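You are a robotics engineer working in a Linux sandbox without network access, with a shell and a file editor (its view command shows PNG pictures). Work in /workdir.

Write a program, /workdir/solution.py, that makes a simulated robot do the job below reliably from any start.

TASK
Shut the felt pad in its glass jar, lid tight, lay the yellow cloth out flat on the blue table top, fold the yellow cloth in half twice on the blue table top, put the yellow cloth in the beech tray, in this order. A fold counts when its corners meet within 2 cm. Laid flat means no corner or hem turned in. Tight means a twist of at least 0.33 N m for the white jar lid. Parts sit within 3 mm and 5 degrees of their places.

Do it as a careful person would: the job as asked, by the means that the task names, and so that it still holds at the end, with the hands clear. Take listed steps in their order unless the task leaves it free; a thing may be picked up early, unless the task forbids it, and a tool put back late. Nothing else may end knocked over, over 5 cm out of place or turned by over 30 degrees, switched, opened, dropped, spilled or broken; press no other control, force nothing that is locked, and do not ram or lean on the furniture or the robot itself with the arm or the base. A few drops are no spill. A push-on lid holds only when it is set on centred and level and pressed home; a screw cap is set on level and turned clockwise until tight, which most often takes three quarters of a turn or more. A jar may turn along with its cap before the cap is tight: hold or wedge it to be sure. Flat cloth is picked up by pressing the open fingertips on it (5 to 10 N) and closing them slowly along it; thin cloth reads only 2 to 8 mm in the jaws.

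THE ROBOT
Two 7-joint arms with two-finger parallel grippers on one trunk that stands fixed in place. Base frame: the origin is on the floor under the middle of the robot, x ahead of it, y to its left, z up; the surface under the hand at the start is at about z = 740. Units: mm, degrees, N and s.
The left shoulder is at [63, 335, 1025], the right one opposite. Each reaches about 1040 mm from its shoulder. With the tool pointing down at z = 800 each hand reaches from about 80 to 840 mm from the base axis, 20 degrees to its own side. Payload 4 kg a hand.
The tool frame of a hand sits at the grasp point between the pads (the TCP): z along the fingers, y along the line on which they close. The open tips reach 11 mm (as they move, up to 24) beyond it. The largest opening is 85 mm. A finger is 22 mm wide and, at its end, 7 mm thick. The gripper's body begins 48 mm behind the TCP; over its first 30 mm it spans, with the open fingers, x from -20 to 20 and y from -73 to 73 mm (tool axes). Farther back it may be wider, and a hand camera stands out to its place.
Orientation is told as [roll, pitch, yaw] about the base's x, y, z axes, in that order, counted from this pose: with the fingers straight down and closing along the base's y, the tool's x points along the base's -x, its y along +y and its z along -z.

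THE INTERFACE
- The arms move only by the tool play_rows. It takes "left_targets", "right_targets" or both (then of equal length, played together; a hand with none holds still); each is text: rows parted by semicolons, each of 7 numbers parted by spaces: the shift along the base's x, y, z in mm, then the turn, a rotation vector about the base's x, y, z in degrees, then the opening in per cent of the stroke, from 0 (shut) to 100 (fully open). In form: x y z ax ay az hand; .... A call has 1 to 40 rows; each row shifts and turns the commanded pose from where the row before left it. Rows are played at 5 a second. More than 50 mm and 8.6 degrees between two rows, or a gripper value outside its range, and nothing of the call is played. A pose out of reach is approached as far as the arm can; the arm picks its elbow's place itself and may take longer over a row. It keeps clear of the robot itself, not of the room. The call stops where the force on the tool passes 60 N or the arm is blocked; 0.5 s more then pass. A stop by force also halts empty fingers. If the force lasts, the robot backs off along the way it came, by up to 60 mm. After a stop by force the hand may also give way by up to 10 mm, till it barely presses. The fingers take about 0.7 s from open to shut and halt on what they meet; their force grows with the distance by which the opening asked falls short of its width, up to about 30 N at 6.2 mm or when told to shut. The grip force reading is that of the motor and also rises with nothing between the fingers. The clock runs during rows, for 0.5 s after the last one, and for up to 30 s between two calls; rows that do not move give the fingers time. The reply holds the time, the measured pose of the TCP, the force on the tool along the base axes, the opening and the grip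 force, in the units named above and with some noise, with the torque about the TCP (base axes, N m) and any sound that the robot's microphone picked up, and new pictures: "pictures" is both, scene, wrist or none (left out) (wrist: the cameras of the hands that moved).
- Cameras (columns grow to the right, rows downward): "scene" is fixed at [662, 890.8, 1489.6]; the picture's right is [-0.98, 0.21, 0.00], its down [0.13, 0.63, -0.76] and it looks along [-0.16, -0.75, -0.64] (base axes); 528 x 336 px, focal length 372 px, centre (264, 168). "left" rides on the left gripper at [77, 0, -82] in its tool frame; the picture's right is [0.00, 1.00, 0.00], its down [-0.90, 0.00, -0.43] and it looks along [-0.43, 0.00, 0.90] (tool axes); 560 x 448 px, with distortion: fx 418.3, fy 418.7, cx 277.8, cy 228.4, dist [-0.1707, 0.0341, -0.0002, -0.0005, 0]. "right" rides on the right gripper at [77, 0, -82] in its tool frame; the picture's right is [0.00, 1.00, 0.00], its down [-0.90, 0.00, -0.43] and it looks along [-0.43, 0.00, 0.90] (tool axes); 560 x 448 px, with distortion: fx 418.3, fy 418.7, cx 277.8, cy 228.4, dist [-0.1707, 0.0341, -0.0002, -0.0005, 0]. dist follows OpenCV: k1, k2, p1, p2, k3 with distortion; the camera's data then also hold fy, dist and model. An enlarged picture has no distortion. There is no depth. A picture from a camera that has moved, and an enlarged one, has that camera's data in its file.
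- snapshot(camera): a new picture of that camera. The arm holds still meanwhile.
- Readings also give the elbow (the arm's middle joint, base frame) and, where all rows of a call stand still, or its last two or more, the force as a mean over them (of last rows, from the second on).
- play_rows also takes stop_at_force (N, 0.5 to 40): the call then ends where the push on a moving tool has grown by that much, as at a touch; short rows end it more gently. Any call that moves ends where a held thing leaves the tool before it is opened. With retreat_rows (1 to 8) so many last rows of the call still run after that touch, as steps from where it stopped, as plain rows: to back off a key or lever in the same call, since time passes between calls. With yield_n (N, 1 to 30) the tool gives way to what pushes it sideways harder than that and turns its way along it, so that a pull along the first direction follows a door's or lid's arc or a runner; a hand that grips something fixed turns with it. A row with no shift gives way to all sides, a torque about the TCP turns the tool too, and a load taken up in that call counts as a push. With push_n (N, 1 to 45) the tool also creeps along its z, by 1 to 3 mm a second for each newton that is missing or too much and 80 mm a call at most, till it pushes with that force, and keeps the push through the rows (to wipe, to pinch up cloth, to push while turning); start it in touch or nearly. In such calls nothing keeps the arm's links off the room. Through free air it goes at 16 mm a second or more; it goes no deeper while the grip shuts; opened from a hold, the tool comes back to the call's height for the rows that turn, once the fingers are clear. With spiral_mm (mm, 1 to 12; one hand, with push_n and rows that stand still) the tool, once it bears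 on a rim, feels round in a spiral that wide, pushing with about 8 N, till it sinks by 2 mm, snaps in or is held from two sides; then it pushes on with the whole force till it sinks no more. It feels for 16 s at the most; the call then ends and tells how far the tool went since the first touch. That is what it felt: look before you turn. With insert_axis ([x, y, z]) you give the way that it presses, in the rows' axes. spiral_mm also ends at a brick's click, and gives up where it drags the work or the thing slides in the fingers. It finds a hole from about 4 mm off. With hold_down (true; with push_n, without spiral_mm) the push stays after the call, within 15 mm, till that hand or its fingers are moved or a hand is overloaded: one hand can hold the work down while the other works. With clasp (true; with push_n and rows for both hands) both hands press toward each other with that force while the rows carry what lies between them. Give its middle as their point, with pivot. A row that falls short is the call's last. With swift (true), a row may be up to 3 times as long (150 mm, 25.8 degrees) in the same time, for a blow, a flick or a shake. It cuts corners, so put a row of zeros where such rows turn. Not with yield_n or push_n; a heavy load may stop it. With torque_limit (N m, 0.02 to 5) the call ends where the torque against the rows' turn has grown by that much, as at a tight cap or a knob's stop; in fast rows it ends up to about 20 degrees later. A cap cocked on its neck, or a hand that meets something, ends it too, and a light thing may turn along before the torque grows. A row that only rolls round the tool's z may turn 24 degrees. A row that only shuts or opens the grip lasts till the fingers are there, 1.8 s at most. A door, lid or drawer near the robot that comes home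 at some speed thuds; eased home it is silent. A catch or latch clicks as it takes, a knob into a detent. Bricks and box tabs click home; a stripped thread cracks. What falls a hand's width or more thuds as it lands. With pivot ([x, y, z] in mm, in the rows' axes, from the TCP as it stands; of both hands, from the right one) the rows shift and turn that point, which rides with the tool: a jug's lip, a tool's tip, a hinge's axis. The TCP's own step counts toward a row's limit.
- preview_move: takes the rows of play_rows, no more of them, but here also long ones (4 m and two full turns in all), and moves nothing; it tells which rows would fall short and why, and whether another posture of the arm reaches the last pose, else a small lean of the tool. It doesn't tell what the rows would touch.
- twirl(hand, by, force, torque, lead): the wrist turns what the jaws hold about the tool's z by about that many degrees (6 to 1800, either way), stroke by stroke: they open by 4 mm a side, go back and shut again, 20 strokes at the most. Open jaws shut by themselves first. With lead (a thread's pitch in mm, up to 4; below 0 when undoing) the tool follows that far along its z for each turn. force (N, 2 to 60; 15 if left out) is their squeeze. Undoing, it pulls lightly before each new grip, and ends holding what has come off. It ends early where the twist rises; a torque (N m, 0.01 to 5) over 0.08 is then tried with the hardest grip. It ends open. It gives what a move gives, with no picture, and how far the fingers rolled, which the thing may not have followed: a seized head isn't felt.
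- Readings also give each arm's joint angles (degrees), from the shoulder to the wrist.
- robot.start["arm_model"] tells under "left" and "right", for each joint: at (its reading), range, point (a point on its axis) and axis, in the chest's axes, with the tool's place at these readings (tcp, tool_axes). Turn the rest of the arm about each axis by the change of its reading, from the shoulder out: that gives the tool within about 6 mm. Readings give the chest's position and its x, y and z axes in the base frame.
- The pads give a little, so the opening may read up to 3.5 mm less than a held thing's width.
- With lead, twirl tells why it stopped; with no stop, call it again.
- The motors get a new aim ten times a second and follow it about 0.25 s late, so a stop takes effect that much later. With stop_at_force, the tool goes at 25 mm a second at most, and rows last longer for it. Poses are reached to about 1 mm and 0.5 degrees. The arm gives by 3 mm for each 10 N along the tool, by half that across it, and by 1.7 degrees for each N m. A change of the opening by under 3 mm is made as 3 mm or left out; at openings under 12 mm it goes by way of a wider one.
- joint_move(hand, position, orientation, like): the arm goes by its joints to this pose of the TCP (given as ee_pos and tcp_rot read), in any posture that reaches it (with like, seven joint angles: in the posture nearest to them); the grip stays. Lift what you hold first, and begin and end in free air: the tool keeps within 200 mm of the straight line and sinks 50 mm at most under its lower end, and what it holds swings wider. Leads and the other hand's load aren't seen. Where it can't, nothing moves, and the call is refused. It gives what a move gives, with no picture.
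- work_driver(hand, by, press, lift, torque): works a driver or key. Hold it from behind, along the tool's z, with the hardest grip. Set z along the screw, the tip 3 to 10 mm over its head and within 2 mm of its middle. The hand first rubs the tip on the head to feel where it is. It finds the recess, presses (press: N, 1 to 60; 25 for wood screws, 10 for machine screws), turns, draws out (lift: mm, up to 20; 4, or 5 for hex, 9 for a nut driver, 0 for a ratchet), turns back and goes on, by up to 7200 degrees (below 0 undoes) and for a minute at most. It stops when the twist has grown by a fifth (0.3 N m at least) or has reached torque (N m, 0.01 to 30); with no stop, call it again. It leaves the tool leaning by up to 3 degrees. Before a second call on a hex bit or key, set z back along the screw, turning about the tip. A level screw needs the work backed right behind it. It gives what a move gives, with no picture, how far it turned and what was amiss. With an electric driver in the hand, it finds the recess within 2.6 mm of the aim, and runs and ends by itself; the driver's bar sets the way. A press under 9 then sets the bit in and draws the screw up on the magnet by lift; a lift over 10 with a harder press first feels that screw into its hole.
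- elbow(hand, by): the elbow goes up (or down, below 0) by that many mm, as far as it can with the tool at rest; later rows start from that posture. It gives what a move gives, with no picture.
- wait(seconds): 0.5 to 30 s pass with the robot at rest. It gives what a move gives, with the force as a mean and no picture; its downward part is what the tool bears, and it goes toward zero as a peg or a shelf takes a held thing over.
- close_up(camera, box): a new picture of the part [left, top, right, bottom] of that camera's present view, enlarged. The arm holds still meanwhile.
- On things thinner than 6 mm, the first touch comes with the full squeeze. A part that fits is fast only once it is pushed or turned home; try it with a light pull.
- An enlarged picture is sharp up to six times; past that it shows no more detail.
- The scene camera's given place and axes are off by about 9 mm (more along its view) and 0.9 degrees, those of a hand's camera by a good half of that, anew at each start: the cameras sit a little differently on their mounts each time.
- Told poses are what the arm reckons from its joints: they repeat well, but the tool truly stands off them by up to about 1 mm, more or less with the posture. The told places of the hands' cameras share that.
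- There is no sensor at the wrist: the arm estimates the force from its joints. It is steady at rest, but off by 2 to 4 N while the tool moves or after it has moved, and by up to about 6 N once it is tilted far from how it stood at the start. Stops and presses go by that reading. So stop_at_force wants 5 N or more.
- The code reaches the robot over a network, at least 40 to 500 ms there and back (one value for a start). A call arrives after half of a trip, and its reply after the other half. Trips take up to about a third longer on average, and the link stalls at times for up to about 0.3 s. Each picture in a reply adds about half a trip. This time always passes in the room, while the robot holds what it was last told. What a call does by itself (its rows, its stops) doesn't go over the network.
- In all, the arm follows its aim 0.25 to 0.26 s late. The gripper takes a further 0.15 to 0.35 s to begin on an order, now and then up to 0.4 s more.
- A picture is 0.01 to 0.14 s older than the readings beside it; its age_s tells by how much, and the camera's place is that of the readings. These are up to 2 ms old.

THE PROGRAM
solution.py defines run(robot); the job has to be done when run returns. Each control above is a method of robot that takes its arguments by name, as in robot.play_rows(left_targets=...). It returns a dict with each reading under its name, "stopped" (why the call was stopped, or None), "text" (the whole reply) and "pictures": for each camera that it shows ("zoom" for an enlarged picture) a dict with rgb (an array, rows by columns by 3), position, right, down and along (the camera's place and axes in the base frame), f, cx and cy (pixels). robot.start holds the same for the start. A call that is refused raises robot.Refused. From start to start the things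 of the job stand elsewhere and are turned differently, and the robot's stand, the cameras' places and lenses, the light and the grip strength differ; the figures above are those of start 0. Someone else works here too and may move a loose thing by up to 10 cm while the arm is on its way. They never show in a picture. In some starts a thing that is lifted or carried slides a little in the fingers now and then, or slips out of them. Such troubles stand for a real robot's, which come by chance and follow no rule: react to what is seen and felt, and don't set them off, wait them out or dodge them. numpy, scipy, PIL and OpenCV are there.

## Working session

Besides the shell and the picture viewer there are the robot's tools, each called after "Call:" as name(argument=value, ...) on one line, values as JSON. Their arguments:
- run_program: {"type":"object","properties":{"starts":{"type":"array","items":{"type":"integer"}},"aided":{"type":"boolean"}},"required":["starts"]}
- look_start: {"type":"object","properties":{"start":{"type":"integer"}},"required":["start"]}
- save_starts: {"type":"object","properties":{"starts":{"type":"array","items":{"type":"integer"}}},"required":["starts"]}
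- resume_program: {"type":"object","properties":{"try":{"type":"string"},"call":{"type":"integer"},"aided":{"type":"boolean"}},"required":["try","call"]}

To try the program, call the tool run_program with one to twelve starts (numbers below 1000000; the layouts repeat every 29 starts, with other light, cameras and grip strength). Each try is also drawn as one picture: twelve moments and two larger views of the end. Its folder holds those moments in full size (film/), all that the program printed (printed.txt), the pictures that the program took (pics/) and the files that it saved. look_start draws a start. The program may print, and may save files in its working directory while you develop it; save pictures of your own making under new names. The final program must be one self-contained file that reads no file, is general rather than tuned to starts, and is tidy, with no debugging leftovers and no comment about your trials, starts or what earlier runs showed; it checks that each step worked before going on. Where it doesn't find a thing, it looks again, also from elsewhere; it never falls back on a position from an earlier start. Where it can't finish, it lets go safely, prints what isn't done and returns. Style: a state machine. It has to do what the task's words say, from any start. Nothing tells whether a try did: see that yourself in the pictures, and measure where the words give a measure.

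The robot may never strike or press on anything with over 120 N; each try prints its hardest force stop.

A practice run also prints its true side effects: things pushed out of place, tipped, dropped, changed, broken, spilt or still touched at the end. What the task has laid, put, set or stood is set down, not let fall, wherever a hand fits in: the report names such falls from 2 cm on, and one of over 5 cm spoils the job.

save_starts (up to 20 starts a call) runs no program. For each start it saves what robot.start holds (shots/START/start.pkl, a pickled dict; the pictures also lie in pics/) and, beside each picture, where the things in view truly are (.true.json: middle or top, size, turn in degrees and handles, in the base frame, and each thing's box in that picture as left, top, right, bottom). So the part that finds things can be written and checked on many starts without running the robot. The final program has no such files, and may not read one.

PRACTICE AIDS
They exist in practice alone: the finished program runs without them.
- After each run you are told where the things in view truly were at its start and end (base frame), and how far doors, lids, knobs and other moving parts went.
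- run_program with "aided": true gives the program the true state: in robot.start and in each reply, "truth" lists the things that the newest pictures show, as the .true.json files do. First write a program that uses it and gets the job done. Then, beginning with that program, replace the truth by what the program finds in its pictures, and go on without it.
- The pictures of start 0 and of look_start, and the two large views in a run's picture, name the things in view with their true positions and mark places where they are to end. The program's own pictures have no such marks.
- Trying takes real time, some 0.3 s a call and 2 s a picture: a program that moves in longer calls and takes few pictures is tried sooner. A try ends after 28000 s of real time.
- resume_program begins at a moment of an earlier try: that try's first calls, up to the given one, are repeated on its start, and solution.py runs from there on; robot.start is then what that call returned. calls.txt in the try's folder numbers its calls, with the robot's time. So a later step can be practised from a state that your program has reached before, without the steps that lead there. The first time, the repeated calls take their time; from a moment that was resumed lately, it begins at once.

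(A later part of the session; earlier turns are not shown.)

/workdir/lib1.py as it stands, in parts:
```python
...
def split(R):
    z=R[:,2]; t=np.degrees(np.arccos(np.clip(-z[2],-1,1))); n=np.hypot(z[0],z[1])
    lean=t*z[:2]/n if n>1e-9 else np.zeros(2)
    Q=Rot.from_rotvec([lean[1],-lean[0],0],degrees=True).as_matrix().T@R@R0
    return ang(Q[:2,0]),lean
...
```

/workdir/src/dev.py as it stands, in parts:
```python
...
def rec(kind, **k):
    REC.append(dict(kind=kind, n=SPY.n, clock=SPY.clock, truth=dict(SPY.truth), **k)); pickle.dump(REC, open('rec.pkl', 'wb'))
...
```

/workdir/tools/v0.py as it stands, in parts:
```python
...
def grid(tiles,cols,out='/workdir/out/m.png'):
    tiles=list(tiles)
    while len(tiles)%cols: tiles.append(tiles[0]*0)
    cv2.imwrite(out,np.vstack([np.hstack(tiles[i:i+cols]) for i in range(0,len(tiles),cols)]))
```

```bash
cd /workdir; for s in 193 195 200; do echo == $s; awk '/STATE second_fold/{p=1} p{print} /STATE unfold/{if(p)exit}' runs/076_start$s/log.txt | cut -c1-290 | grep -v snapshot; done
```

```text
== 193
STATE second_fold n=343 t=725.7 real=1480
[345] 730.7s 22r travel<look {'pictures': 'wrist'} |l [ 331.9  187.8 1244.3] h-29 l[ 25 -13] F[-1.5  0.8 -0.7] Mz-0.18 gap 85.1/0 |r [ 416.2 -500.8 1058.7] h-25 l[0 0] F[ 0.4 -0.3  0.5] Mz0.09 gap 85.1/0
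      ! stops so far: 1
[346] Nones close_up enlarged<look_at_cloth {'camera': 'left', 'box': [122, 66, 442, 333]}
  LOOK share 0.505 whole True flat False sides [371. 178. 378. 177.] miss 3 TRUE open 0.51 top 747.0 q [[335, -55, 747], [336, -51, 745], [339, 322, 741], [337, 320, 741]] sides [4, 373, 2, 375] diag 377,371
[347] Nones close_up _look<second_fold {'camera': 'left', 'box': [121, 65, 443, 333]}
[349] 735.4s 11r retire<rehearse  |l [ 416.8  500.4 1059.3] h25 l[0 0] F[ 0.5  0.6 -1. ] Mz-0.17 gap 85.1/0
      ! stops so far: 1
  JOINTS left True [5.9, 13.7, 40.8, 91.1, -9.2, 78.7, 11.2]
[350] 738.0s joint_move swing<retire  |l [ 416.4  499.9 1059.7] h25 l[0 0] F[-0.1  1.4 -0.7] Mz-0.1 gap 85.1/0
      ! stops so far: 1
  PLAN fold True span 149->0.0 cost 172 turn -45 way -45 edge [-186   16] l[-170 -143] cl0 tilt24 r[-170    5] cl0 tilt0
[353] 743.2s 20r travel<set_on  |l [356.4 138.1 828.3] h0 l[24  0] F[-1.1  1.5 -0.3] Mz0.03 gap 78.1/0 |r [500.  135.  824.9] h0 l[0 0] F[0.7 0.4 0. ] Mz-0.01 gap 78.4/0
      ! stops so far: 1
[354] 744.4s 2r set_on<pinch  |l [355.5 138.3 769.6] h-0 l[24  0] F[-0.5  1.1  0.5] Mz-0.13 gap 78.1/0 |r [501.1 134.7 766.5] h-0 l[0 0] F[ 0.2  1.  -0.5] Mz0.02 gap 78.4/0
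      ! stops so far: 1
[355] 746.8s 9r press<gather {'push_n': 15.5} |l [356.1 136.6 757.4] h0 l[24  0] F[-0.1  0.2 14.6] Mz-0.07 gap 79.5/7 |r [502.  136.6 755.1] h-0 l[0 0] F[-1.9 -1.4 16.3] Mz0.06 gap 78.8/6
      ! stops so far: 1
[356] 749.0s 8r gather<pinch {'push_n': 16.5} |l [354.5 133.4 768.3] h-0 l[25 -1] F[ 1.6 -2.3 18.2] Mz-0.08 gap 14.1/3 |r [502.7 138.7 766. ] h-0 l[0 1] F[-1.7 -0.6 18.9] Mz0.03 gap 15.2/6
      ! stops so far: 1
[357] 755.1s 4r clamp<pinch {'push_n': 16.5} |l [355.  134.9 768.3] h-0 l[25 -1] F[ 1.6 -2.4 16.2] Mz-0.05 gap 5.9/9 |r [502.  136.4 766.2] h-0 l[0 0] F[-1.6 -2.7 17. ] Mz-0.04 gap 4.1/45
      ! stops so far: 1
[358] 757.3s 5r squeeze<clamp {'push_n': 16.5} |l [355.  136.3 768.3] h0 l[25  0] F[ 3.  -0.2 15.1] Mz-0.02 gap 3.7/45
      ! stops so far: 1
   now shut l 3.7/45 r 4.1/45 open 0.41 top 770.0 q [[330, -9, 746], [334, -11, 745], [339, 286, 741], [337, 280, 741]] sides [4, 297, 6, 289] diag 295,291
[360] 760.6s 9r follow<lay_down  |l [337.8  88.4 977.4] h-45 l[ 17 -17] F[ 1.2 -1.9 -0.7] Mz0.09 gap 3.3/45 |r [442.7 -17.3 971.6] h-45 l[0 0] F[-1.7  1.8  1.5] Mz0.14 gap 3.7/44
      ! stops so far: 1
[361] 763.0s 9r follow<lay_down  |l [559.2 300.8 985. ] h-45 l[ 17 -17] F[-0.3 -0.9 -0.1] Mz0.09 gap 3.3/45 |r [655.9 187.1 979. ] h-45 l[17 17] F[-1.1  2.5 -0.6] Mz0.06 gap 3.7/45
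      ! stops so far: 1
[362] 764.3s wait lay_down<fold {'seconds': 0.8}
      ! stops so far: 1
   now hung l 3.3/45 r 3.7/44 open 0.08 top 983.0 q [[531, 315, 817], [549, 315, 808], [578, 284, 775], [566, 322, 825]] sides [20, 53, 63, 36] diag 70,25
[364] 769.1s 19r follow<lay_down  |l [362.2 101.1 799.6] h-45 l[34  0] F[ 1.4 -2.1 -0.6] Mz0.05 gap 3.3/45 |r [462.1  -9.8 791.5] h-45 l[34 34] F[-2.7  3.   0.2] Mz0.02 gap 3.7/45
      ! stops so far: 1
[365] 770.2s 3r follow<lay_down  |l [348.4  86.7 775.2] h-45 l[35  0] F[ 2.5 -2.6  7.2] Mz-0.12 gap 3.7/44 |r [447.7 -22.6 767.7] h-45 l[34 34] F[-1.7  4.1  1.1] Mz0.07 gap 3.7/44
      ! stops so far: 1
   now landed l 3.7/44 r 3.7/44 open 0.26 top 776.0 q [[412, 202, 741], [434, 207, 743], [493, 206, 742], [436, 202, 748]] sides [22, 59, 57, 25] diag 81,7
[367] 773.9s 13r slip_off<lay_down  |l [322.3  96.7 866. ] h-45 l[34  0] F[-0.4  1.1 -0.6] Mz-0.33 gap 23.7/0 |r [426.7 -45.5 857.1] h-45 l[34 34] F[-2.3  0.6  0.2] Mz-0.1 gap 24.4/0
      ! stops so far: 1
STATE stow n=367 t=773.9 real=1608
[369] 778.8s 15r travel<look {'pictures': 'wrist'} |l [ 416.4  498.6 1061.4] h25 l[0 0] F[-0.8  1.4 -1.7] Mz-0.11 gap 85.1/0 |r [ 364.4 -280.4 1188.2] h10 l[25  5] F[-0.1  0.4  1.9] Mz0.02 gap 85.1/0
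      ! stops so far: 1
[371] 782.1s 13r travel<look {'pictures': 'wrist'} |l [ 349.6  146.2 1244.4] h-34 l[ 23 -15] F[-1.4  0.3 -0.7] Mz0.08 gap 85.1/0 |r [ 416.5 -500.4 1060.1] h-25 l[0 0] F[-0.2 -0.6  1.6] Mz-0.01 gap 85.1/0
      ! stops so far: 1
[372] Nones close_up enlarged<look_at_cloth {'camera': 'left', 'box': [168, 93, 368, 289]}
  LOOK share 0.276 whole True flat False sides [184. 203. 181. 180.] miss 82 TRUE open 0.29 top 773.0 q [[413, 205, 741], [437, 210, 743], [495, 207, 742], [439, 206, 747]] sides [24, 58, 56, 26] diag 82,6
[373] Nones close_up _look<stow {'camera': 'left', 'box': [167, 92, 368, 290]}
STATE unfold n=373 t=782.1 real=1617
== 195
STATE second_fold n=242 t=622.2 real=1151
[244] 627.0s 20r travel<look {'pictures': 'wrist'} |l [ 342.9  127.  1244.2] h-36 l[ 22 -17] F[-1.7 -0.6  1.3] Mz0.0 gap 85.2/0 |r [ 415.5 -499.8 1058.7] h-25 l[0 0] F[1.7 1.3 0.4] Mz-0.02 gap 85.2/0
[245] Nones close_up enlarged<look_at_cloth {'camera': 'left', 'box': [121, 54, 437, 341]}
  LOOK share 0.503 whole True flat False sides [371. 177. 379. 176.] miss 5 TRUE open 0.52 top 750.0 q [[338, 247, 741], [337, 240, 742], [340, -134, 743], [340, -131, 741]] sides [7, 374, 3, 378] diag 381,371
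[246] Nones close_up _look<second_fold {'camera': 'left', 'box': [121, 54, 437, 341]}
[248] 635.0s 12r retire<rehearse  |l [ 416.2  500.9 1060. ] h25 l[0 0] F[-1.2 -0.7  1. ] Mz0.19 gap 85.2/0
  JOINTS left False [-25.7, 12.1, 0.0, 90.1, 0.2, 77.9, 0.5]
  PLAN fold True span 148->0.0 cost 141 turn 0 way 0 edge [-206    0] l[-97   4] cl-0 tilt0 r[ -97 -144] cl-0 tilt24
[251] 642.5s 33r travel<set_on  |l [500.5  61.4 823.7] h0 l[0 0] F[-1.5  0.3  1.5] Mz0.23 gap 78.5/0 |r [356.7  62.7 828.8] h-180 l[24  0] F[1.8 0.  0.5] Mz0.23 gap 78.5/0
[252] 643.8s 2r set_on<pinch  |l [499.4  59.9 766.2] h0 l[0 0] F[-0.8 -1.1  0.7] Mz0.24 gap 78.5/0 |r [357.   64.2 769.4] h-180 l[24  0] F[ 1.  -0.4  0.2] Mz0.24 gap 78.5/0
[253] 646.3s 9r press<gather {'push_n': 15.7} |l [500.5  58.7 754.3] h0 l[0 0] F[-2.9  1.9 15.9] Mz0.28 gap 79.9/6 |r [358.   64.8 757.4] h-180 l[24  0] F[ 0.8 -2.8 15.9] Mz0.09 gap 79.9/7
[254] 648.7s 8r gather<pinch {'push_n': 16.7} |l [503.5  57.6 765.7] h-0 l[1 0] F[-1.5  2.6 23.8] Mz0.08 gap 16.8/4 |r [354.9  66.  767.6] h180 l[24  0] F[ 0.5 -1.9 21.6] Mz-0.11 gap 15.6/11
[255] 650.8s 4r clamp<pinch {'push_n': 16.7} |l [502.8  57.4 765.9] h-0 l[0 0] F[-1.3 -0.2 17. ] Mz0.17 gap 3.1/37 |r [355.2  65.5 767.7] h180 l[24  0] F[ 1.4 -1.8 15.6] Mz0.1 gap 13.2/35
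   now shut l 3.1/37 r 13.2/35 open 0.43 top 774.0 q [[354, 222, 741], [352, 215, 742], [346, -103, 743], [346, -100, 741]] sides [7, 318, 3, 322] diag 325,315
[257] 653.0s 6r follow<lay_down  |l [468.1   5.7 972.3] h0 l[0 0] F[0.6 1.4 0.3] Mz0.23 gap 3.1/38 |r [319.8   1.2 975.7] h-180 l[23  0] F[0.8 0.7 0.2] Mz0.04 gap 12.7/33
[258] 656.3s 9r follow<lay_down  |l [569.9 305.3 983.2] h0 l[0 0] F[ 0.1 -0.9  0.4] Mz0.11 gap 3.1/38 |r [423.4 295.5 982.5] h180 l[24 24] F[ 0.7 -0.9 -0.9] Mz0.28 gap 12.7/34
[259] 657.7s wait lay_down<fold {'seconds': 0.8}
   now hung l 3.1/38 r 12.7/33 open 0.11 top 991.0 q [[523, 348, 741], [412, 315, 809], [433, 290, 791], [550, 280, 741]] sides [134, 37, 127, 73] diag 118,157
[261] 663.7s 19r follow<lay_down  |l [570.4  24.5 792.7] h0 l[ 0 36] F[-1.8  0.5  0.3] Mz0.12 gap 2.9/37 |r [423.5  18.9 792.2] h-180 l[24 48] F[ 1.8 -0.9 -0.5] Mz0.45 gap 12.7/33
[262] 665.0s 3r follow<lay_down  |l [566.2   4.  771.7] h0 l[12 36] F[1.2 0.5 0.7] Mz0.24 gap 2.9/37 |r [422.7   2.1 771.1] h-180 l[24 36] F[ 0.9  0.1 -0.7] Mz0.33 gap 12.7/33
   now landed l 2.9/37 r 12.7/33 open 0.31 top 774.0 q [[502, 229, 741], [409, 169, 741], [429, 179, 741], [560, 180, 741]] sides [110, 22, 131, 75] diag 88,151
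[264] 668.5s 13r slip_off<lay_down  |l [555.4 -17.2 867.2] h-0 l[12 36] F[1.  0.8 0.2] Mz0.06 gap 24.5/0 |r [402.3 -18.  863.7] h-180 l[24 36] F[ 0.7 -1.3 -0.8] Mz0.22 gap 23.5/0
STATE stow n=264 t=668.5 real=1297
[266] 675.1s 27r travel<look {'pictures': 'wrist'} |l [ 415.3  499.8 1059.9] h25 l[0 0] F[-0.9  1.3  1. ] Mz0.13 gap 85.2/0 |r [ 396.1 -324.4 1186.9] h2 l[25  1] F[ 0.9 -0.3 -0.1] Mz0.12 gap 84.7/0
[268] 678.8s 13r travel<look {'pictures': 'wrist'} |l [ 396.9  132.1 1245.1] h-31 l[ 24 -15] F[-0.2 -0.6  1.4] Mz0.02 gap 85.2/0 |r [ 416.1 -499.4 1059.4] h-25 l[0 0] F[0.2 0.7 0.3] Mz-0.07 gap 84.7/0
[269] Nones close_up enlarged<look_at_cloth {'camera': 'left', 'box': [145, 99, 377, 296]}
  LOOK share 0.317 whole True flat False sides [198. 235. 186. 176.] miss 152 TRUE open 0.33 top 774.0 q [[501, 231, 741], [408, 169, 741], [429, 179, 741], [560, 180, 741]] sides [111, 23, 131, 77] diag 88,152
[270] Nones close_up _look<stow {'camera': 'left', 'box': [145, 99, 377, 297]}
STATE unfold n=270 t=678.8 real=1309
== 200
STATE second_fold n=455 t=1085.0 real=2117
[457] 1089.1s 14r travel<look {'pictures': 'wrist'} |l [ 431.7   70.4 1245.4] h-36 l[ 23 -16] F[0.5 1.  1.5] Mz-0.1 gap 85.3/0 |r [ 416.  -500.6 1060.4] h-25 l[0 0] F[ 1.6  0.1 -0.5] Mz0.03 gap 85.3/0
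[458] Nones close_up enlarged<look_at_cloth {'camera': 'left', 'box': [124, 46, 439, 333]}
  LOOK share 0.506 whole True flat False sides [352. 188. 357. 188.] miss 2 TRUE open 0.52 top 747.0 q [[422, -175, 741], [425, 181, 741], [424, 184, 747], [423, -171, 743]] sides [356, 6, 355, 4] diag 359,352
[459] Nones close_up _look<second_fold {'camera': 'left', 'box': [123, 45, 439, 333]}
[461] 1100.4s 13r retire<rehearse  |l [ 415.9  500.3 1059.6] h25 l[0 0] F[1.2 0.5 0.8] Mz-0.15 gap 85.3/0
  JOINTS left False [-19.4, 12.0, 8.0, 90.4, -1.7, 77.9, 2.6]
  PLAN fold True span 160->0.0 cost 151 turn 0 way 0 edge [-177    0] l[ -95 -216] cl-0 tilt16 r[-93 -57] cl-0 tilt0
[464] 1108.6s 33r travel<set_on  |l [447.   12.6 825.7] h179 l[16  0] F[-0.2  0.5  1.5] Mz-0.12 gap 78.5/0 |r [597.9   6.2 823.3] h-1 l[0 0] F[ 1.6 -0.7 -0.5] Mz-0.02 gap 78.5/0
[465] 1109.8s 2r set_on<pinch  |l [446.1  12.3 769.3] h179 l[16  0] F[0.4 0.7 2.5] Mz-0.37 gap 78.5/0 |r [599.8   7.  767.4] h-0 l[0 0] F[1.1 0.4 0.6] Mz-0.02 gap 78.5/0
[466] 1113.2s 9r press<gather {'push_n': 17.5} |l [448.   10.8 757.9] h180 l[16  0] F[ 0.3  0.4 15.3] Mz-0.09 gap 78.5/6 |r [602.4   9.1 756.5] h-0 l[1 1] F[ 2.5  0.  11.5] Mz0.06 gap 72.8/0
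[467] 1115.5s 4r press<gather {'push_n': 17.5} |l [448.5   9.2 754.7] h180 l[16 -1] F[ 1.5 -0.3 15.5] Mz0.03 gap 79.6/6 |r [602.5   9.8 752.7] h-0 l[1 1] F[ 0.6  0.1 15.4] Mz0.14 gap 80.1/8
[468] 1118.9s 8r gather<pinch {'push_n': 18.5} |l [447.5  10.6 750.7] h180 l[17  0] F[ 3.6  1.  18.2] Mz-0.1 gap 64.5/13 |r [599.8   8.4 744.5] h-0 l[1 0] F[-3.  -0.9 16.5] Mz0.06 gap 63.2/14
[469] 1125.4s 4r clamp<pinch {'push_n': 18.5} |l [447.5  10.6 750.7] h180 l[17  0] F[ 3.5  1.1 18.1] Mz-0.08 gap 64.5/13 |r [600.5   8.4 730.3] h-1 l[0 0] F[-3.  -1.5 18.6] Mz-0.07 gap 75.9/6
[470] 1132.0s 5r squeeze<clamp {'push_n': 18.5} |l [448.2  10.4 731.9] h180 l[16  0] F[ 5.4 -0.5 18. ] Mz-0.04 gap 80.3/6 |r [601.5   7.9 727. ] h-1 l[0 0] F[-3.  -2.4 18.5] Mz0.07 gap 85.3/8
[471] 1138.6s 5r squeeze<clamp {'push_n': 18.5} |l [446.5  11.  729.3] h180 l[16  0] F[ 4.1  1.2 14. ] Mz-0.22 gap 85.3/6 |r [601.8   8.3 726.1] h-1 l[0 0] F[-2.9 -2.4 18.5] Mz-0.03 gap 87.1/9
[472] 1151.5s 4r squeeze<clamp  |l [447.9   9.6 730.8] h179 l[16  0] F[ 5.5 -2.2 16.4] Mz-0.2 gap 81.1/6 |r [604.2  10.3 730.6] h-1 l[1 0] F[ 1.7  0.5 20.9] Mz0.0 gap 75.1/5
[473] 1164.9s 4r squeeze<clamp  |l [447.4   9.7 730.5] h180 l[16  0] F[ 3.6 -0.7 13.4] Mz-0.07 gap 81.6/6 |r [604.7  10.2 731.8] h-0 l[1 0] F[ 2.9  1.2 19.4] Mz0.19 gap 72.3/5
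[474] 1173.2s 4r squeeze<clamp  |l [448.3   6.5 743.5] h179 l[16 -1] F[-1.5  0.   8. ] Mz-0.15 gap 72.0/5 |r [608.5  15.6 756.7] h-0 l[1 1] F[-4.6 -4.3 21.5] Mz0.08 gap 40.3/19
      ! stopped in row 2 (right hand): the held thing left the tool; the commanded pose is now the measured one
   now shut l 72.0/5 r 40.3/19 open 0.41 top 768.0 q [[432, -137, 741], [411, 145, 741], [409, 147, 747], [434, -135, 743]] sides [282, 6, 283, 3] diag 284,280
[476] 1175.3s 8r follow<lay_down  |l [441.    4.8 852. ] h180 l[24  0] F[ 0.3  0.1 -0.7] Mz-0.16 gap 0.0/30 |r [599.4   1.2 840.7] h-0 l[0 0] F[ 0.8 -0.2  0.3] Mz-0.02 gap 1.6/37
      ! stopped in row 4 (left hand): the held thing left the tool; the commanded pose is now the measured one
[477] 1177.5s 6r follow<lay_down  |l [469.8 -10.4 974.5] h180 l[12  0] F[ 0.3 -0.2  1. ] Mz-0.01 gap 0.0/30 |r [623.7 -15.5 972.3] h-0 l[ 0 12] F[ 0.7  0.5 -0.3] Mz0.04 gap 1.6/38
[478] 1181.0s 9r follow<lay_down  |l [573.  266.2 974.7] h180 l[36  0] F[-0.2  0.2  0.5] Mz-0.11 gap 0.0/30 |r [723.4 258.  965.7] h-0 l[36 24] F[ 0.4  0.3 -1.8] Mz0.07 gap 1.6/38
[479] 1182.6s wait lay_down<fold {'seconds': 0.8}
   now hung l 0.0/30 r 1.6/38 open 0.13 top 954.0 q [[768, 212, 741], [689, 259, 742], [697, 261, 746], [734, 208, 741]] sides [91, 9, 64, 34] diag 86,68
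[481] 1188.6s 19r follow<lay_down  |l [572.8 -49.2 790.9] h180 l[36 48] F[-0.5 -0.2  1.7] Mz-0.14 gap 0.0/30 |r [736.4 -48.6 790. ] h-0 l[ 0 48] F[ 1.1 -0.3 -1.1] Mz0.05 gap 1.6/38
[482] 1190.0s 3r follow<lay_down  |l [571.6 -65.8 770.7] h180 l[36 36] F[-0.4 -0.7  1.4] Mz0.21 gap 0.0/30 |r [736.7 -69.9 766.2] h-0 l[ 0 48] F[ 1.8  0.3 -0.8] Mz0.16 gap 1.6/38
   now landed l 0.0/30 r 1.6/38 open 0.2 top 785.0 q [[758, 109, 741], [754, 166, 741], [741, 163, 741], [713, 78, 741]] sides [57, 13, 89, 54] diag 56,97
[484] 1194.7s 13r slip_off<lay_down  |l [541.9 -86.3 857.1] h180 l[36 36] F[-0.1 -0.4  2.3] Mz-0.16 gap 23.9/0 |r [ 736.  -100.3  857.6] h-0 l[ 0 48] F[ 1.3  0.4 -1.2] Mz0.21 gap 23.7/0
STATE stow n=484 t=1194.7 real=2384
[486] 1203.1s 32r travel<look {'pictures': 'wrist'} |l [ 416.2  499.  1061.4] h25 l[0 0] F[ 0.5 -0.9  1.5] Mz-0.08 gap 85.3/0 |r [ 562.1 -381.7 1186.8] h-5 l[25 -2] F[ 0.7 -0.7  0.7] Mz0.07 gap 85.3/0
[488] 1207.0s 12r travel<look {'pictures': 'wrist'} |r [ 556.4  -58.3 1245.7] h29 l[24 14] F[ 0.8 -0.6 -0.4] Mz0.11 gap 85.3/0
[489] Nones close_up enlarged<look_at_cloth {'camera': 'right', 'box': [182, 53, 362, 220]}
  LOOK share 0.196 whole True flat False sides [141. 177. 188. 162.] miss 138 TRUE open 0.2 top 786.0 q [[758, 110, 741], [754, 167, 741], [741, 164, 741], [713, 78, 741]] sides [57, 13, 90, 55] diag 56,97
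[490] Nones close_up _look<stow {'camera': 'right', 'box': [182, 52, 363, 220]}
STATE unfold n=490 t=1207.0 real=2394
```

```bash
cd /workdir; cat tools/show.py tools/sw.py tools/zz.py; ls runs/076_start195/pics | tail -50 | tr '\n' ' '
```

```text
# show.py run[:from[:to]] ... : top views of the looks with the plans
exec(open('/workdir/tools/v0.py').read())
def tile(r,plan,name,W=int(os.environ.get('W',300))):
    T=Table(*r['top']); v=View(r['view']['picture'],r['view']['mount'],r['view']['cast'])
    sc=560/W; O=Outline(r['points']); c=T.point(T.local(O.middle)[0],0); H=int(520/sc)
    uu,vv=np.meshgrid((np.arange(W)-W/2)*sc,(H/2-np.arange(H))*sc); xy=c+uu[...,None]*T.u+vv[...,None]*T.v
    im=np.clip(v.sample(v.picture['rgb'],xy,TOP+2)*1.35,0,255).astype(np.uint8)[:,:,::-1].copy()
    px=lambda p:(int((p[:2]-c)@T.u/sc+W/2),int(H/2-(p[:2]-c)@T.v/sc))
    t=r['truth'].get('yellow cloth')
    if t:
        for p in np.array(t['own_corners']): cv2.circle(im,px(p),5,(0,0,255) if p[2]<748 else (255,0,255),1)
    if plan:
        for s,(p,cl) in plan['holds'].items():
            cv2.line(im,px(p-cl*(43)),px(p+cl*(7)),(255,255,255),1); cv2.putText(im,s[0],px(p),0,0.45,(0,255,0),1)
        cv2.arrowedLine(im,px(plan['edge']),px(plan['edge']+plan['way']*50),(255,255,0),1)
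    cv2.putText(im,f"{name} n{r['n']} {O.share:.2f}"+(' S' if plan and plan['span'] else '')+(' F' if plan and plan['fold'] else ''),(2,12),0,0.42,(255,255,255),1)
    return im
if __name__=='__main__':
    tiles=[]
    for a in sys.argv[1:]:
        run,*rng=a.split(':'); R=pickle.load(open(f'/workdir/runs/{run}/rec.pkl','rb'))
        L=[(r,R[i+1] if i+1<len(R) and R[i+1]['kind']=='plan' else None) for i,r in enumerate(R) if r['kind']=='look']
        L=L[int(rng[0]) if rng and rng[0] else 0:int(rng[1]) if len(rng)>1 else None]
        tiles+=[tile(r,p,run.split('start')[1]) for r,p in L]
    grid(tiles,int(os.environ.get('C',5)))
exec(open('/workdir/tools/df.py').read().split('tiles=[]')[0])
tiles=[]
for d in sorted(glob.glob(f'/workdir/runs/{sys.argv[1]}*')):
    R=pickle.load(open(f'{d}/rec.pkl','rb'))
    for i,r in enumerate(R):
        if r['kind']=='sweep' and i+1<len(R) and R[i-2]['kind']=='plan':
            way=R[i-2]['way']; U=-left_of(way); c=Patch.around(R[i-1]['points']).centre; W=230
            a=ftile(R[i-1],way,f"{d[-3:]} n{r['n']}",W=W); b=ftile(R[i+1],way,'->',W=W)
            for p in r['at']: cv2.circle(a,(int((p-c)@U*W/450+W/2),int(W/2-(p-c)@way*W/450)),7,(0,255,0),1)
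            q0,q1=[np.array(x['truth']['yellow cloth']['own_corners'])[:,:2] for x in (R[i-1],R[i+1])]; o=np.argsort(q0@way)
            cv2.putText(b,str(((q1-q0)@way)[o].round().astype(int).tolist()),(30,W-40),0,0.45,(0,255,255),1)
            tiles+=[a,b]
print(len(tiles)); grid(tiles[:48],8)
# zz.py run ... : enlarged top views of the folded looks, contrast raised
exec(open('/workdir/tools/v0.py').read())
def ztile(r,name,W=620,span=260,gain=4.0):
    T=Table(*r['top']); v=View(r['zoom'],r['view']['mount'],r['view']['cast']); O=Outline(r['points']); c=O.middle
    t=r['truth'].get('yellow cloth'); q=np.array(t['own_corners'])
    if O.share>0.4: span=420
    sc=span/W; uu,vv=np.meshgrid((np.arange(W)-W/2)*sc,(W/2-np.arange(W))*sc); xy=c+uu[...,None]*T.u+vv[...,None]*T.v
    im=v.sample(v.picture['rgb'],xy,TOP+5); g=im[...,:2].mean(2); m=np.median(g[W//2-40:W//2+40,W//2-40:W//2+40])
    im=np.clip(150+(g-m)/m*150*gain,0,255).astype(np.uint8); im=cv2.cvtColor(im,cv2.COLOR_GRAY2BGR)
    px=lambda p:(int((p[:2]-c)@T.u/sc+W/2),int(W/2-(p[:2]-c)@T.v/sc))
    for p in q: cv2.circle(im,px(p),3,(0,0,255),1); cv2.putText(im,str(int(p[2]-740)),(px(p)[0]+4,px(p)[1]),0,0.4,(0,255,0),1)
    cv2.putText(im,f"{name} n{r['n']} {O.share:.3f} {r['zoom']['rgb'].shape}",(2,12),0,0.45,(255,255,0),1)
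    return im
if __name__=='__main__':
    tiles=[]
    for a in sys.argv[1:]:
        for d in sorted(glob.glob(f'/workdir/runs/{a}*')):
            R=pickle.load(open(f'{d}/rec.pkl','rb'))
            tiles+=[ztile(r,d.split('start')[1]) for r in R if r['kind']=='look' and r.get('crease') is not None and 'zoom' in r and (os.environ.get('K','q')=='q')==(Outline(r['points']).share<0.4)]
    grid(tiles,int(os.environ.get('C',3)))
312_left.json 312_left.png 312_right.json 312_right.png 313_zoom.json 313_zoom.png 314_zoom.json 314_zoom.png 335_left.json 335_left.png 335_right.json 335_right.png 336_zoom.json 336_zoom.png 357_left.json 357_left.png 357_right.json 357_right.png 359_zoom.json 359_zoom.png 386_left.json 386_left.png 386_right.json 386_right.png 387_zoom.json 387_zoom.png 414_left.json 414_left.png 414_right.json 414_right.png 415_zoom.json 415_zoom.png 440_left.json 440_left.png 440_right.json 440_right.png 441_zoom.json 441_zoom.png 466_left.json 466_left.png 466_right.json 466_right.png 468_zoom.json 468_zoom.png 480_left.json 480_left.png 480_right.json 480_right.png 481_zoom.json 481_zoom.png 
```

```bash
cd /workdir; cat tools/v0.py; for s in 193 195; do ls runs/076_start$s/pics | grep scene.png | tr '\n' ' '; echo; done; cat > tools/sc.py <<'E'
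# sc.py run n n n : crops of scene pictures
exec(open('/workdir/tools/v0.py').read())
import json
tiles=[]
for a in sys.argv[1:]:
    run,ns=a.split(':'); d=f'/workdir/runs/{run}'
    R=pickle.load(open(f'{d}/rec.pkl','rb'))
    for n in ns.split(','):
        f=sorted(glob.glob(f'{d}/pics/{int(n):03d}_*.png'))[0]; im=cv2.imread(f)
        if 'scene' in f:
            hsv=cv2.cvtColor(im,cv2.COLOR_BGR2HSV); m=((hsv[...,0]>18)&(hsv[...,0]<36)&(hsv[...,1]>140)&(hsv[...,2]>90)).astype(np.uint8)
            k,lab,st,ce=cv2.connectedComponentsWithStats(m); c=ce[1+st[1:,4].argmax()].astype(int) if k>1 else (264,168)
            x=np.clip(c[0]-70,0,528-140); y=np.clip(c[1]-75,0,336-140); im=im[y:y+140,x:x+140]
        im=cv2.resize(im,(380,380),interpolation=cv2.INTER_CUBIC); cv2.putText(im,f'{run[-3:]} {n}',(3,14),0,0.5,(255,255,255),1); tiles.append(im)
grid(tiles,4)
E
```

```text
import pickle,json,glob,os,sys,numpy as np,cv2
for f in os.environ.get('SRC','a_base.py b_view.py c_shape.py d_plan.py').split(): exec(open('/workdir/src/'+f).read())
np.set_printoptions(precision=2, suppress=True, linewidth=200)
def pic(f):
    p=json.load(open(f[:-4]+'.json')); p['rgb']=cv2.imread(f)[:,:,::-1].copy(); return p
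def truth(s):
    T={}
    for f in glob.glob(f'/workdir/shots/{s}/pics/*.true.json'):
        for t in json.load(open(f))['things']: T[t['name']]=t
    return T
LAY=json.load(open('/workdir/tools/layouts.json'))
def view(f,mount=np.zeros(6)):
    p=pic(f); c=View(p).colour_cast(); return View(p,mount,cast=c if c is not None else (0,0))
def ttable(s):
    t=LAY[str(s%29)]['blue table top']; u=ray(t['yaw']); c=np.array(t['top'][:2],float)
    return Table(c,u if left_of(u)@c>0 else -u,np.array([492,229.]))
def old_looks():
    import re
    for f in sorted(glob.glob('/workdir/runs/01[45]_*/log.txt')):
        d=os.path.dirname(f); s=int(d.split('start')[-1])
        P=[f for f in sorted(glob.glob(d+'/pics/*_left.png')) if os.path.exists(f.replace('_left','_scene')) and not os.path.exists(f.replace('_left','_right'))]
        M=re.findall(r'CLOTH (look\d|fold1) (\[\[.*\]\]) open ([\d.]+)',open(f).read())
        for p,m in zip(P,M): yield s,p,np.array(json.loads(m[1]),float),float(m[2]),m[0]
def draw(O,T,q=None,size=300,scale=2.0,marks=()):
    xy=Patch(O.middle,T.u,np.full(2,size*scale/2)).grid(scale)[:size,:size]
    im=O.view.sample(O.view.picture['rgb'],xy,TOP+2).astype(np.uint8)[::-1,:,::-1].copy()
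    px=lambda p:(int((p[:2]-O.middle)@T.u/scale+size/2),int(size/2-(p[:2]-O.middle)@T.v/scale))
    for p in O.points[::3]: cv2.circle(im,px(p),0,(0,0,0),-1)
    if q is not None:
        for k,p in enumerate(q): cv2.circle(im,px(p),5,(0,0,255) if p[2]<747 else (255,0,255),1)
    return im,px
def grid(tiles,cols,out='/workdir/out/m.png'):
    tiles=list(tiles)
    while len(tiles)%cols: tiles.append(tiles[0]*0)
    cv2.imwrite(out,np.vstack([np.hstack(tiles[i:i+cols]) for i in range(0,len(tiles),cols)]))
000_scene.png 005_scene.png 387_scene.png 390_scene.png 407_scene.png 411_scene.png 414_scene.png 
000_scene.png 005_scene.png 282_scene.png 285_scene.png 300_scene.png 304_scene.png 307_scene.png 
```

```bash
cd /workdir; python tools/sc.py 076_start193:407,411,414,407 076_start195:300,304,307,300; cp out/m.png out/a.png; python tools/zz.py 076_start193 076_start195; cp out/m.png out/b.png
```

```text
(no output)
```

View /workdir/out/a.png

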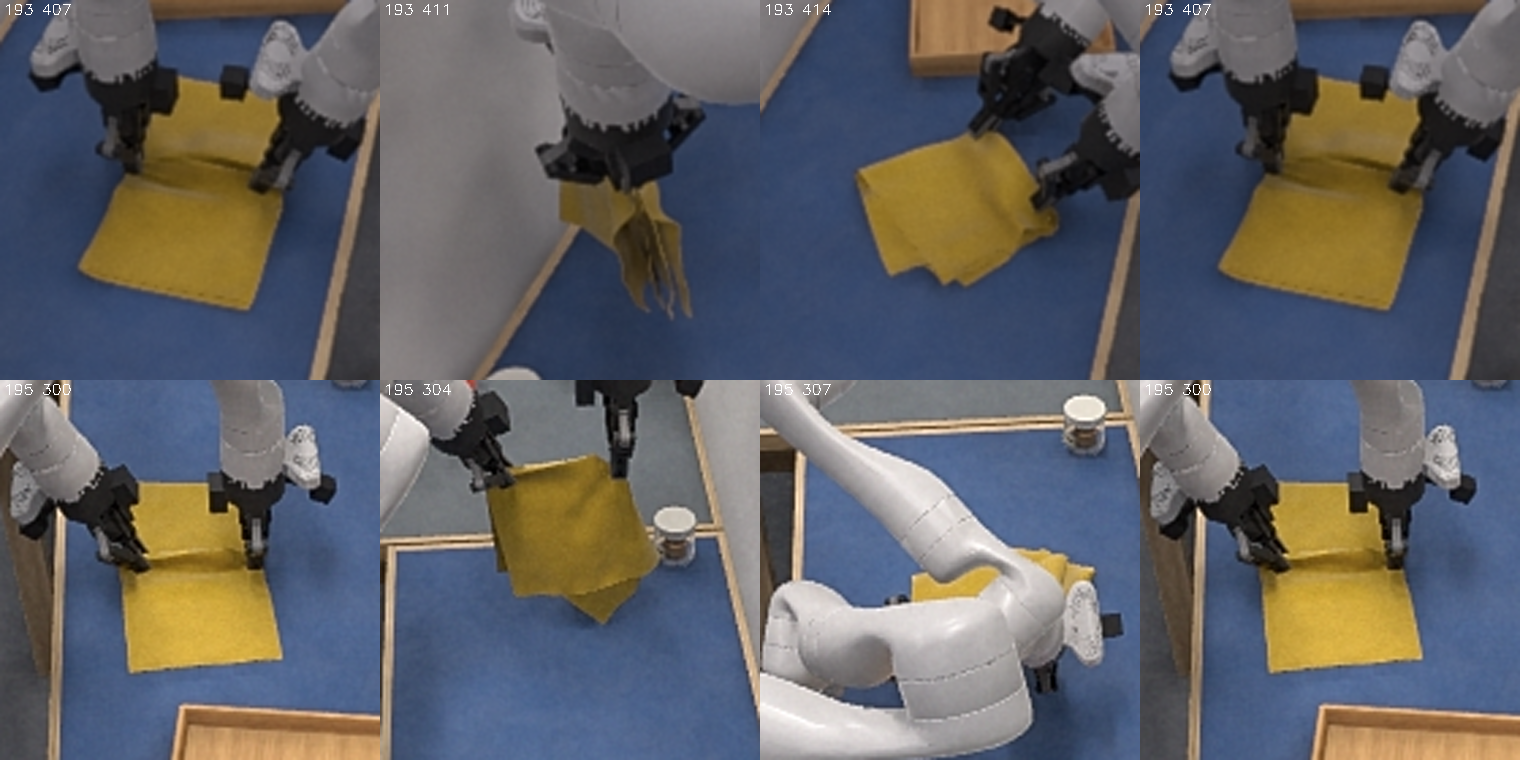

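```bash
cd /workdir; cat tools/f4.py; for r in $(ls runs | cut -c1-3 | uniq); do n=$(grep -l "STATE stow" runs/${r}_*/log.txt 2>/dev/null | wc -l); [ $n -gt 0 ] && echo -n "$r:$n "; done; echo; python tools/f4.py 05 06 07 2>&1 | cut -c1-220 | tail -70
```

```text
import re,sys,glob,numpy as np
# fold-2 and tow story: offsets of the corners
for d in sorted(sum([glob.glob(f'/workdir/runs/{a}*') for a in sys.argv[1:]],[])):
    st=''; out=[]; idx=None
    for l in open(d+'/log.txt'):
        if l.startswith('STATE'): st=l.split()[1]
        if l.startswith('PRINT') or 'Traceback' in l or 'Error' in l or l.startswith('END'): out.append('  '+l[:190].strip())
        if st not in('second_fold','stow','check'): continue
        if 'PLAN' in l or 'STOW' in l: out.append('  '+l[:150].strip())
        elif (' now ' in l or 'LOOK' in l) and ' q [' in l:
            q=np.array(eval(re.search(r'q (\[\[.*\]\])',l)[1]),float); D=np.linalg.norm(q[:,None]-q,axis=2)
            if st=='second_fold' and 'LOOK' in l:
                a=0; b=int(np.argsort(D[0])[1]); c,e=[i for i in range(4) if i not in(a,b)]
                if abs(c-a)%2==0: c,e=e,c
                idx=[a,b,c,e] if q[a,2]+q[c,2]>=q[b,2]+q[e,2] else [b,a,e,c]
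            head=l.split(' open ')[0].strip(); head=re.sub(r'whole \w+ flat \w+ ','',head).replace('TRUE','')
            Q=q[idx or [0,1,2,3]]
            out.append(f"    {head[:52]:52s} W-U1 {(Q[1]-Q[0]).astype(int)} W-U2 {(Q[3]-Q[2]).astype(int)}"+(f" U2-U1 {(Q[2]-Q[0]).astype(int)} z {int(Q[0,2])} max {D.max():.0f}" if D.max()<150 else f" lenU {D[idx[0],idx[2]]:.0f} W+{D[idx[1],idx[3]]-D[idx[0],idx[2]]:.0f}"))
    if out: print(d.split('/')[-1]); print('\n'.join(out))
021:8 024:1 025:2 028:10 029:1 030:1 040:1 042:1 043:5 045:2 048:2 061:1 062:9 066:1 067:1 068:4 071:1 072:1 074:2 076:3 
074_start155
  END 1160.7 real 2265
074_start156
  PRINT lid: the lid did not sit level on the jar
  END 1194.4 real 2145
074_start161
  PRINT flatten: the fingers caught no cloth
  PRINT flatten: joint_move was refused: it found no way there; nothing moved
    LOOK share 0.496 sides [350. 186. 360. 178.] miss 14 W-U1 [7 2 3] W-U2 [-6 10 -6] lenU 353 W+3
    LOOK share 0.495 sides [346. 186. 360. 178.] miss 15 W-U1 [8 2 3] W-U2 [-6 10 -6] lenU 352 W+4
    LOOK share 0.500 sides [352. 186. 363. 179.] miss 15 W-U1 [7 2 3] W-U2 [-4 12 -7] lenU 355 W+0
  END 1121.4 real 2130
074_start165
  END 1206.3 real 2271
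075_start145
  END 58.7 real 57
076_start176
  END 1069.9 real 1926
076_start178
  PRINT flatten: the fingers caught no cloth
  END 1116.3 real 2262
076_start179
  PRINT tighten: the jar has been moved
  PRINT flatten: the fingers caught no cloth
  END 1050.8 real 1999
076_start184
  PRINT flatten: the fingers caught no cloth
  END 1121.0 real 2442
076_start185
  END 1073.5 real 2123
076_start186
  PRINT flatten: stopped in row 5 (left hand): the force on the tool passed its limit at 72 N (the readings are from after the stop); the commanded pose is now the measured one
  PRINT flatten: stopped in row 6 (right hand): the force on the tool passed its limit at 60 N (the readings are from after the stop) (hand on the other arm); the commanded pose is now the mea
  PRINT flatten: stopped in row 5 (right hand): the force on the tool passed its limit at 72 N (the readings are from after the stop) (hand on the other arm); the commanded pose is now the mea
  END 1050.4 real 1986
076_start189
  END 1055.4 real 2404
076_start191
    LOOK share 0.504 sides [375. 175. 375. 177.] miss 4  W-U1 [-1  0 -3] W-U2 [ 0  2 -2] lenU 372 W+2
    LOOK share 0.499 sides [376. 175. 365. 177.] miss 10 W-U1 [-1  0 -3] W-U2 [ 0  1 -1] lenU 374 W+1
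    LOOK share 0.505 sides [377. 175. 376. 177.] miss 4  W-U1 [-2  0 -3] W-U2 [ 1  1 -1] lenU 375 W+1
  PRINT unfold: the fingers caught no cloth
  END 1058.4 real 2602
076_start193
    LOOK share 0.505 sides [371. 178. 378. 177.] miss 3  W-U1 [ 1  4 -2] W-U2 [2 2 0] lenU 375 W+-2
  PLAN fold True span 149->0.0 cost 172 turn -45 way -45 edge [-186   16] l[-170 -143] cl0 tilt24 r[-170    5] cl0 tilt0
    now shut l 3.7/45 r 4.1/45                           W-U1 [ 4 -2 -1] W-U2 [2 6 0] lenU 289 W+8
    now hung l 3.3/45 r 3.7/44                           W-U1 [18  0 -9] W-U2 [ 12 -38 -50] U2-U1 [35  7  8] z 817 max 70
    now landed l 3.7/44 r 3.7/44                         W-U1 [22  5  2] W-U2 [57  4 -6] U2-U1 [24  0  7] z 741 max 81
    LOOK share 0.276 sides [184. 203. 181. 180.] miss 82 W-U1 [24  5  2] W-U2 [56  1 -5] U2-U1 [26  1  6] z 741 max 82
  END 1085.5 real 2235
076_start195
  PRINT lid: the lid did not sit level on the jar
    LOOK share 0.503 sides [371. 177. 379. 176.] miss 5  W-U1 [ 1  7 -1] W-U2 [ 0  3 -2] lenU 374 W+4
  PLAN fold True span 148->0.0 cost 141 turn 0 way 0 edge [-206    0] l[-97   4] cl-0 tilt0 r[ -97 -144] cl-0 tilt24
    now shut l 3.1/37 r 13.2/35                          W-U1 [ 2  7 -1] W-U2 [ 0  3 -2] lenU 318 W+4
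    now hung l 3.1/38 r 12.7/33                          W-U1 [111  33 -68] W-U2 [117 -10 -50] lenU 37 W+36
    now landed l 2.9/37 r 12.7/33                        W-U1 [93 60  0] W-U2 [131   1   0] lenU 22 W+54
    LOOK share 0.317 sides [198. 235. 186. 176.] miss 15 W-U1 [93 62  0] W-U2 [131   1   0] lenU 23 W+55
  END 1069.5 real 2136
076_start198
  END 1108.6 real 2178
076_start200
    LOOK share 0.506 sides [352. 188. 357. 188.] miss 2  W-U1 [-1 -4 -2] W-U2 [ 1 -3 -6] lenU 355 W+1
  PLAN fold True span 160->0.0 cost 151 turn 0 way 0 edge [-177    0] l[ -95 -216] cl-0 tilt16 r[-93 -57] cl-0 tilt0
    now shut l 72.0/5 r 40.3/19                          W-U1 [-2 -2 -2] W-U2 [ 2 -2 -6] lenU 283 W+-0
    now hung l 0.0/30 r 1.6/38                           W-U1 [34  4  0] W-U2 [-8 -2 -4] U2-U1 [-37  53   5] z 741 max 92
    now landed l 0.0/30 r 1.6/38                         W-U1 [45 31  0] W-U2 [13  3  0] U2-U1 [28 85  0] z 741 max 97
    LOOK share 0.196 sides [141. 177. 188. 162.] miss 13 W-U1 [45 32  0] W-U2 [13  3  0] U2-U1 [28 86  0] z 741 max 98
  END 1207.0 real 2394
```

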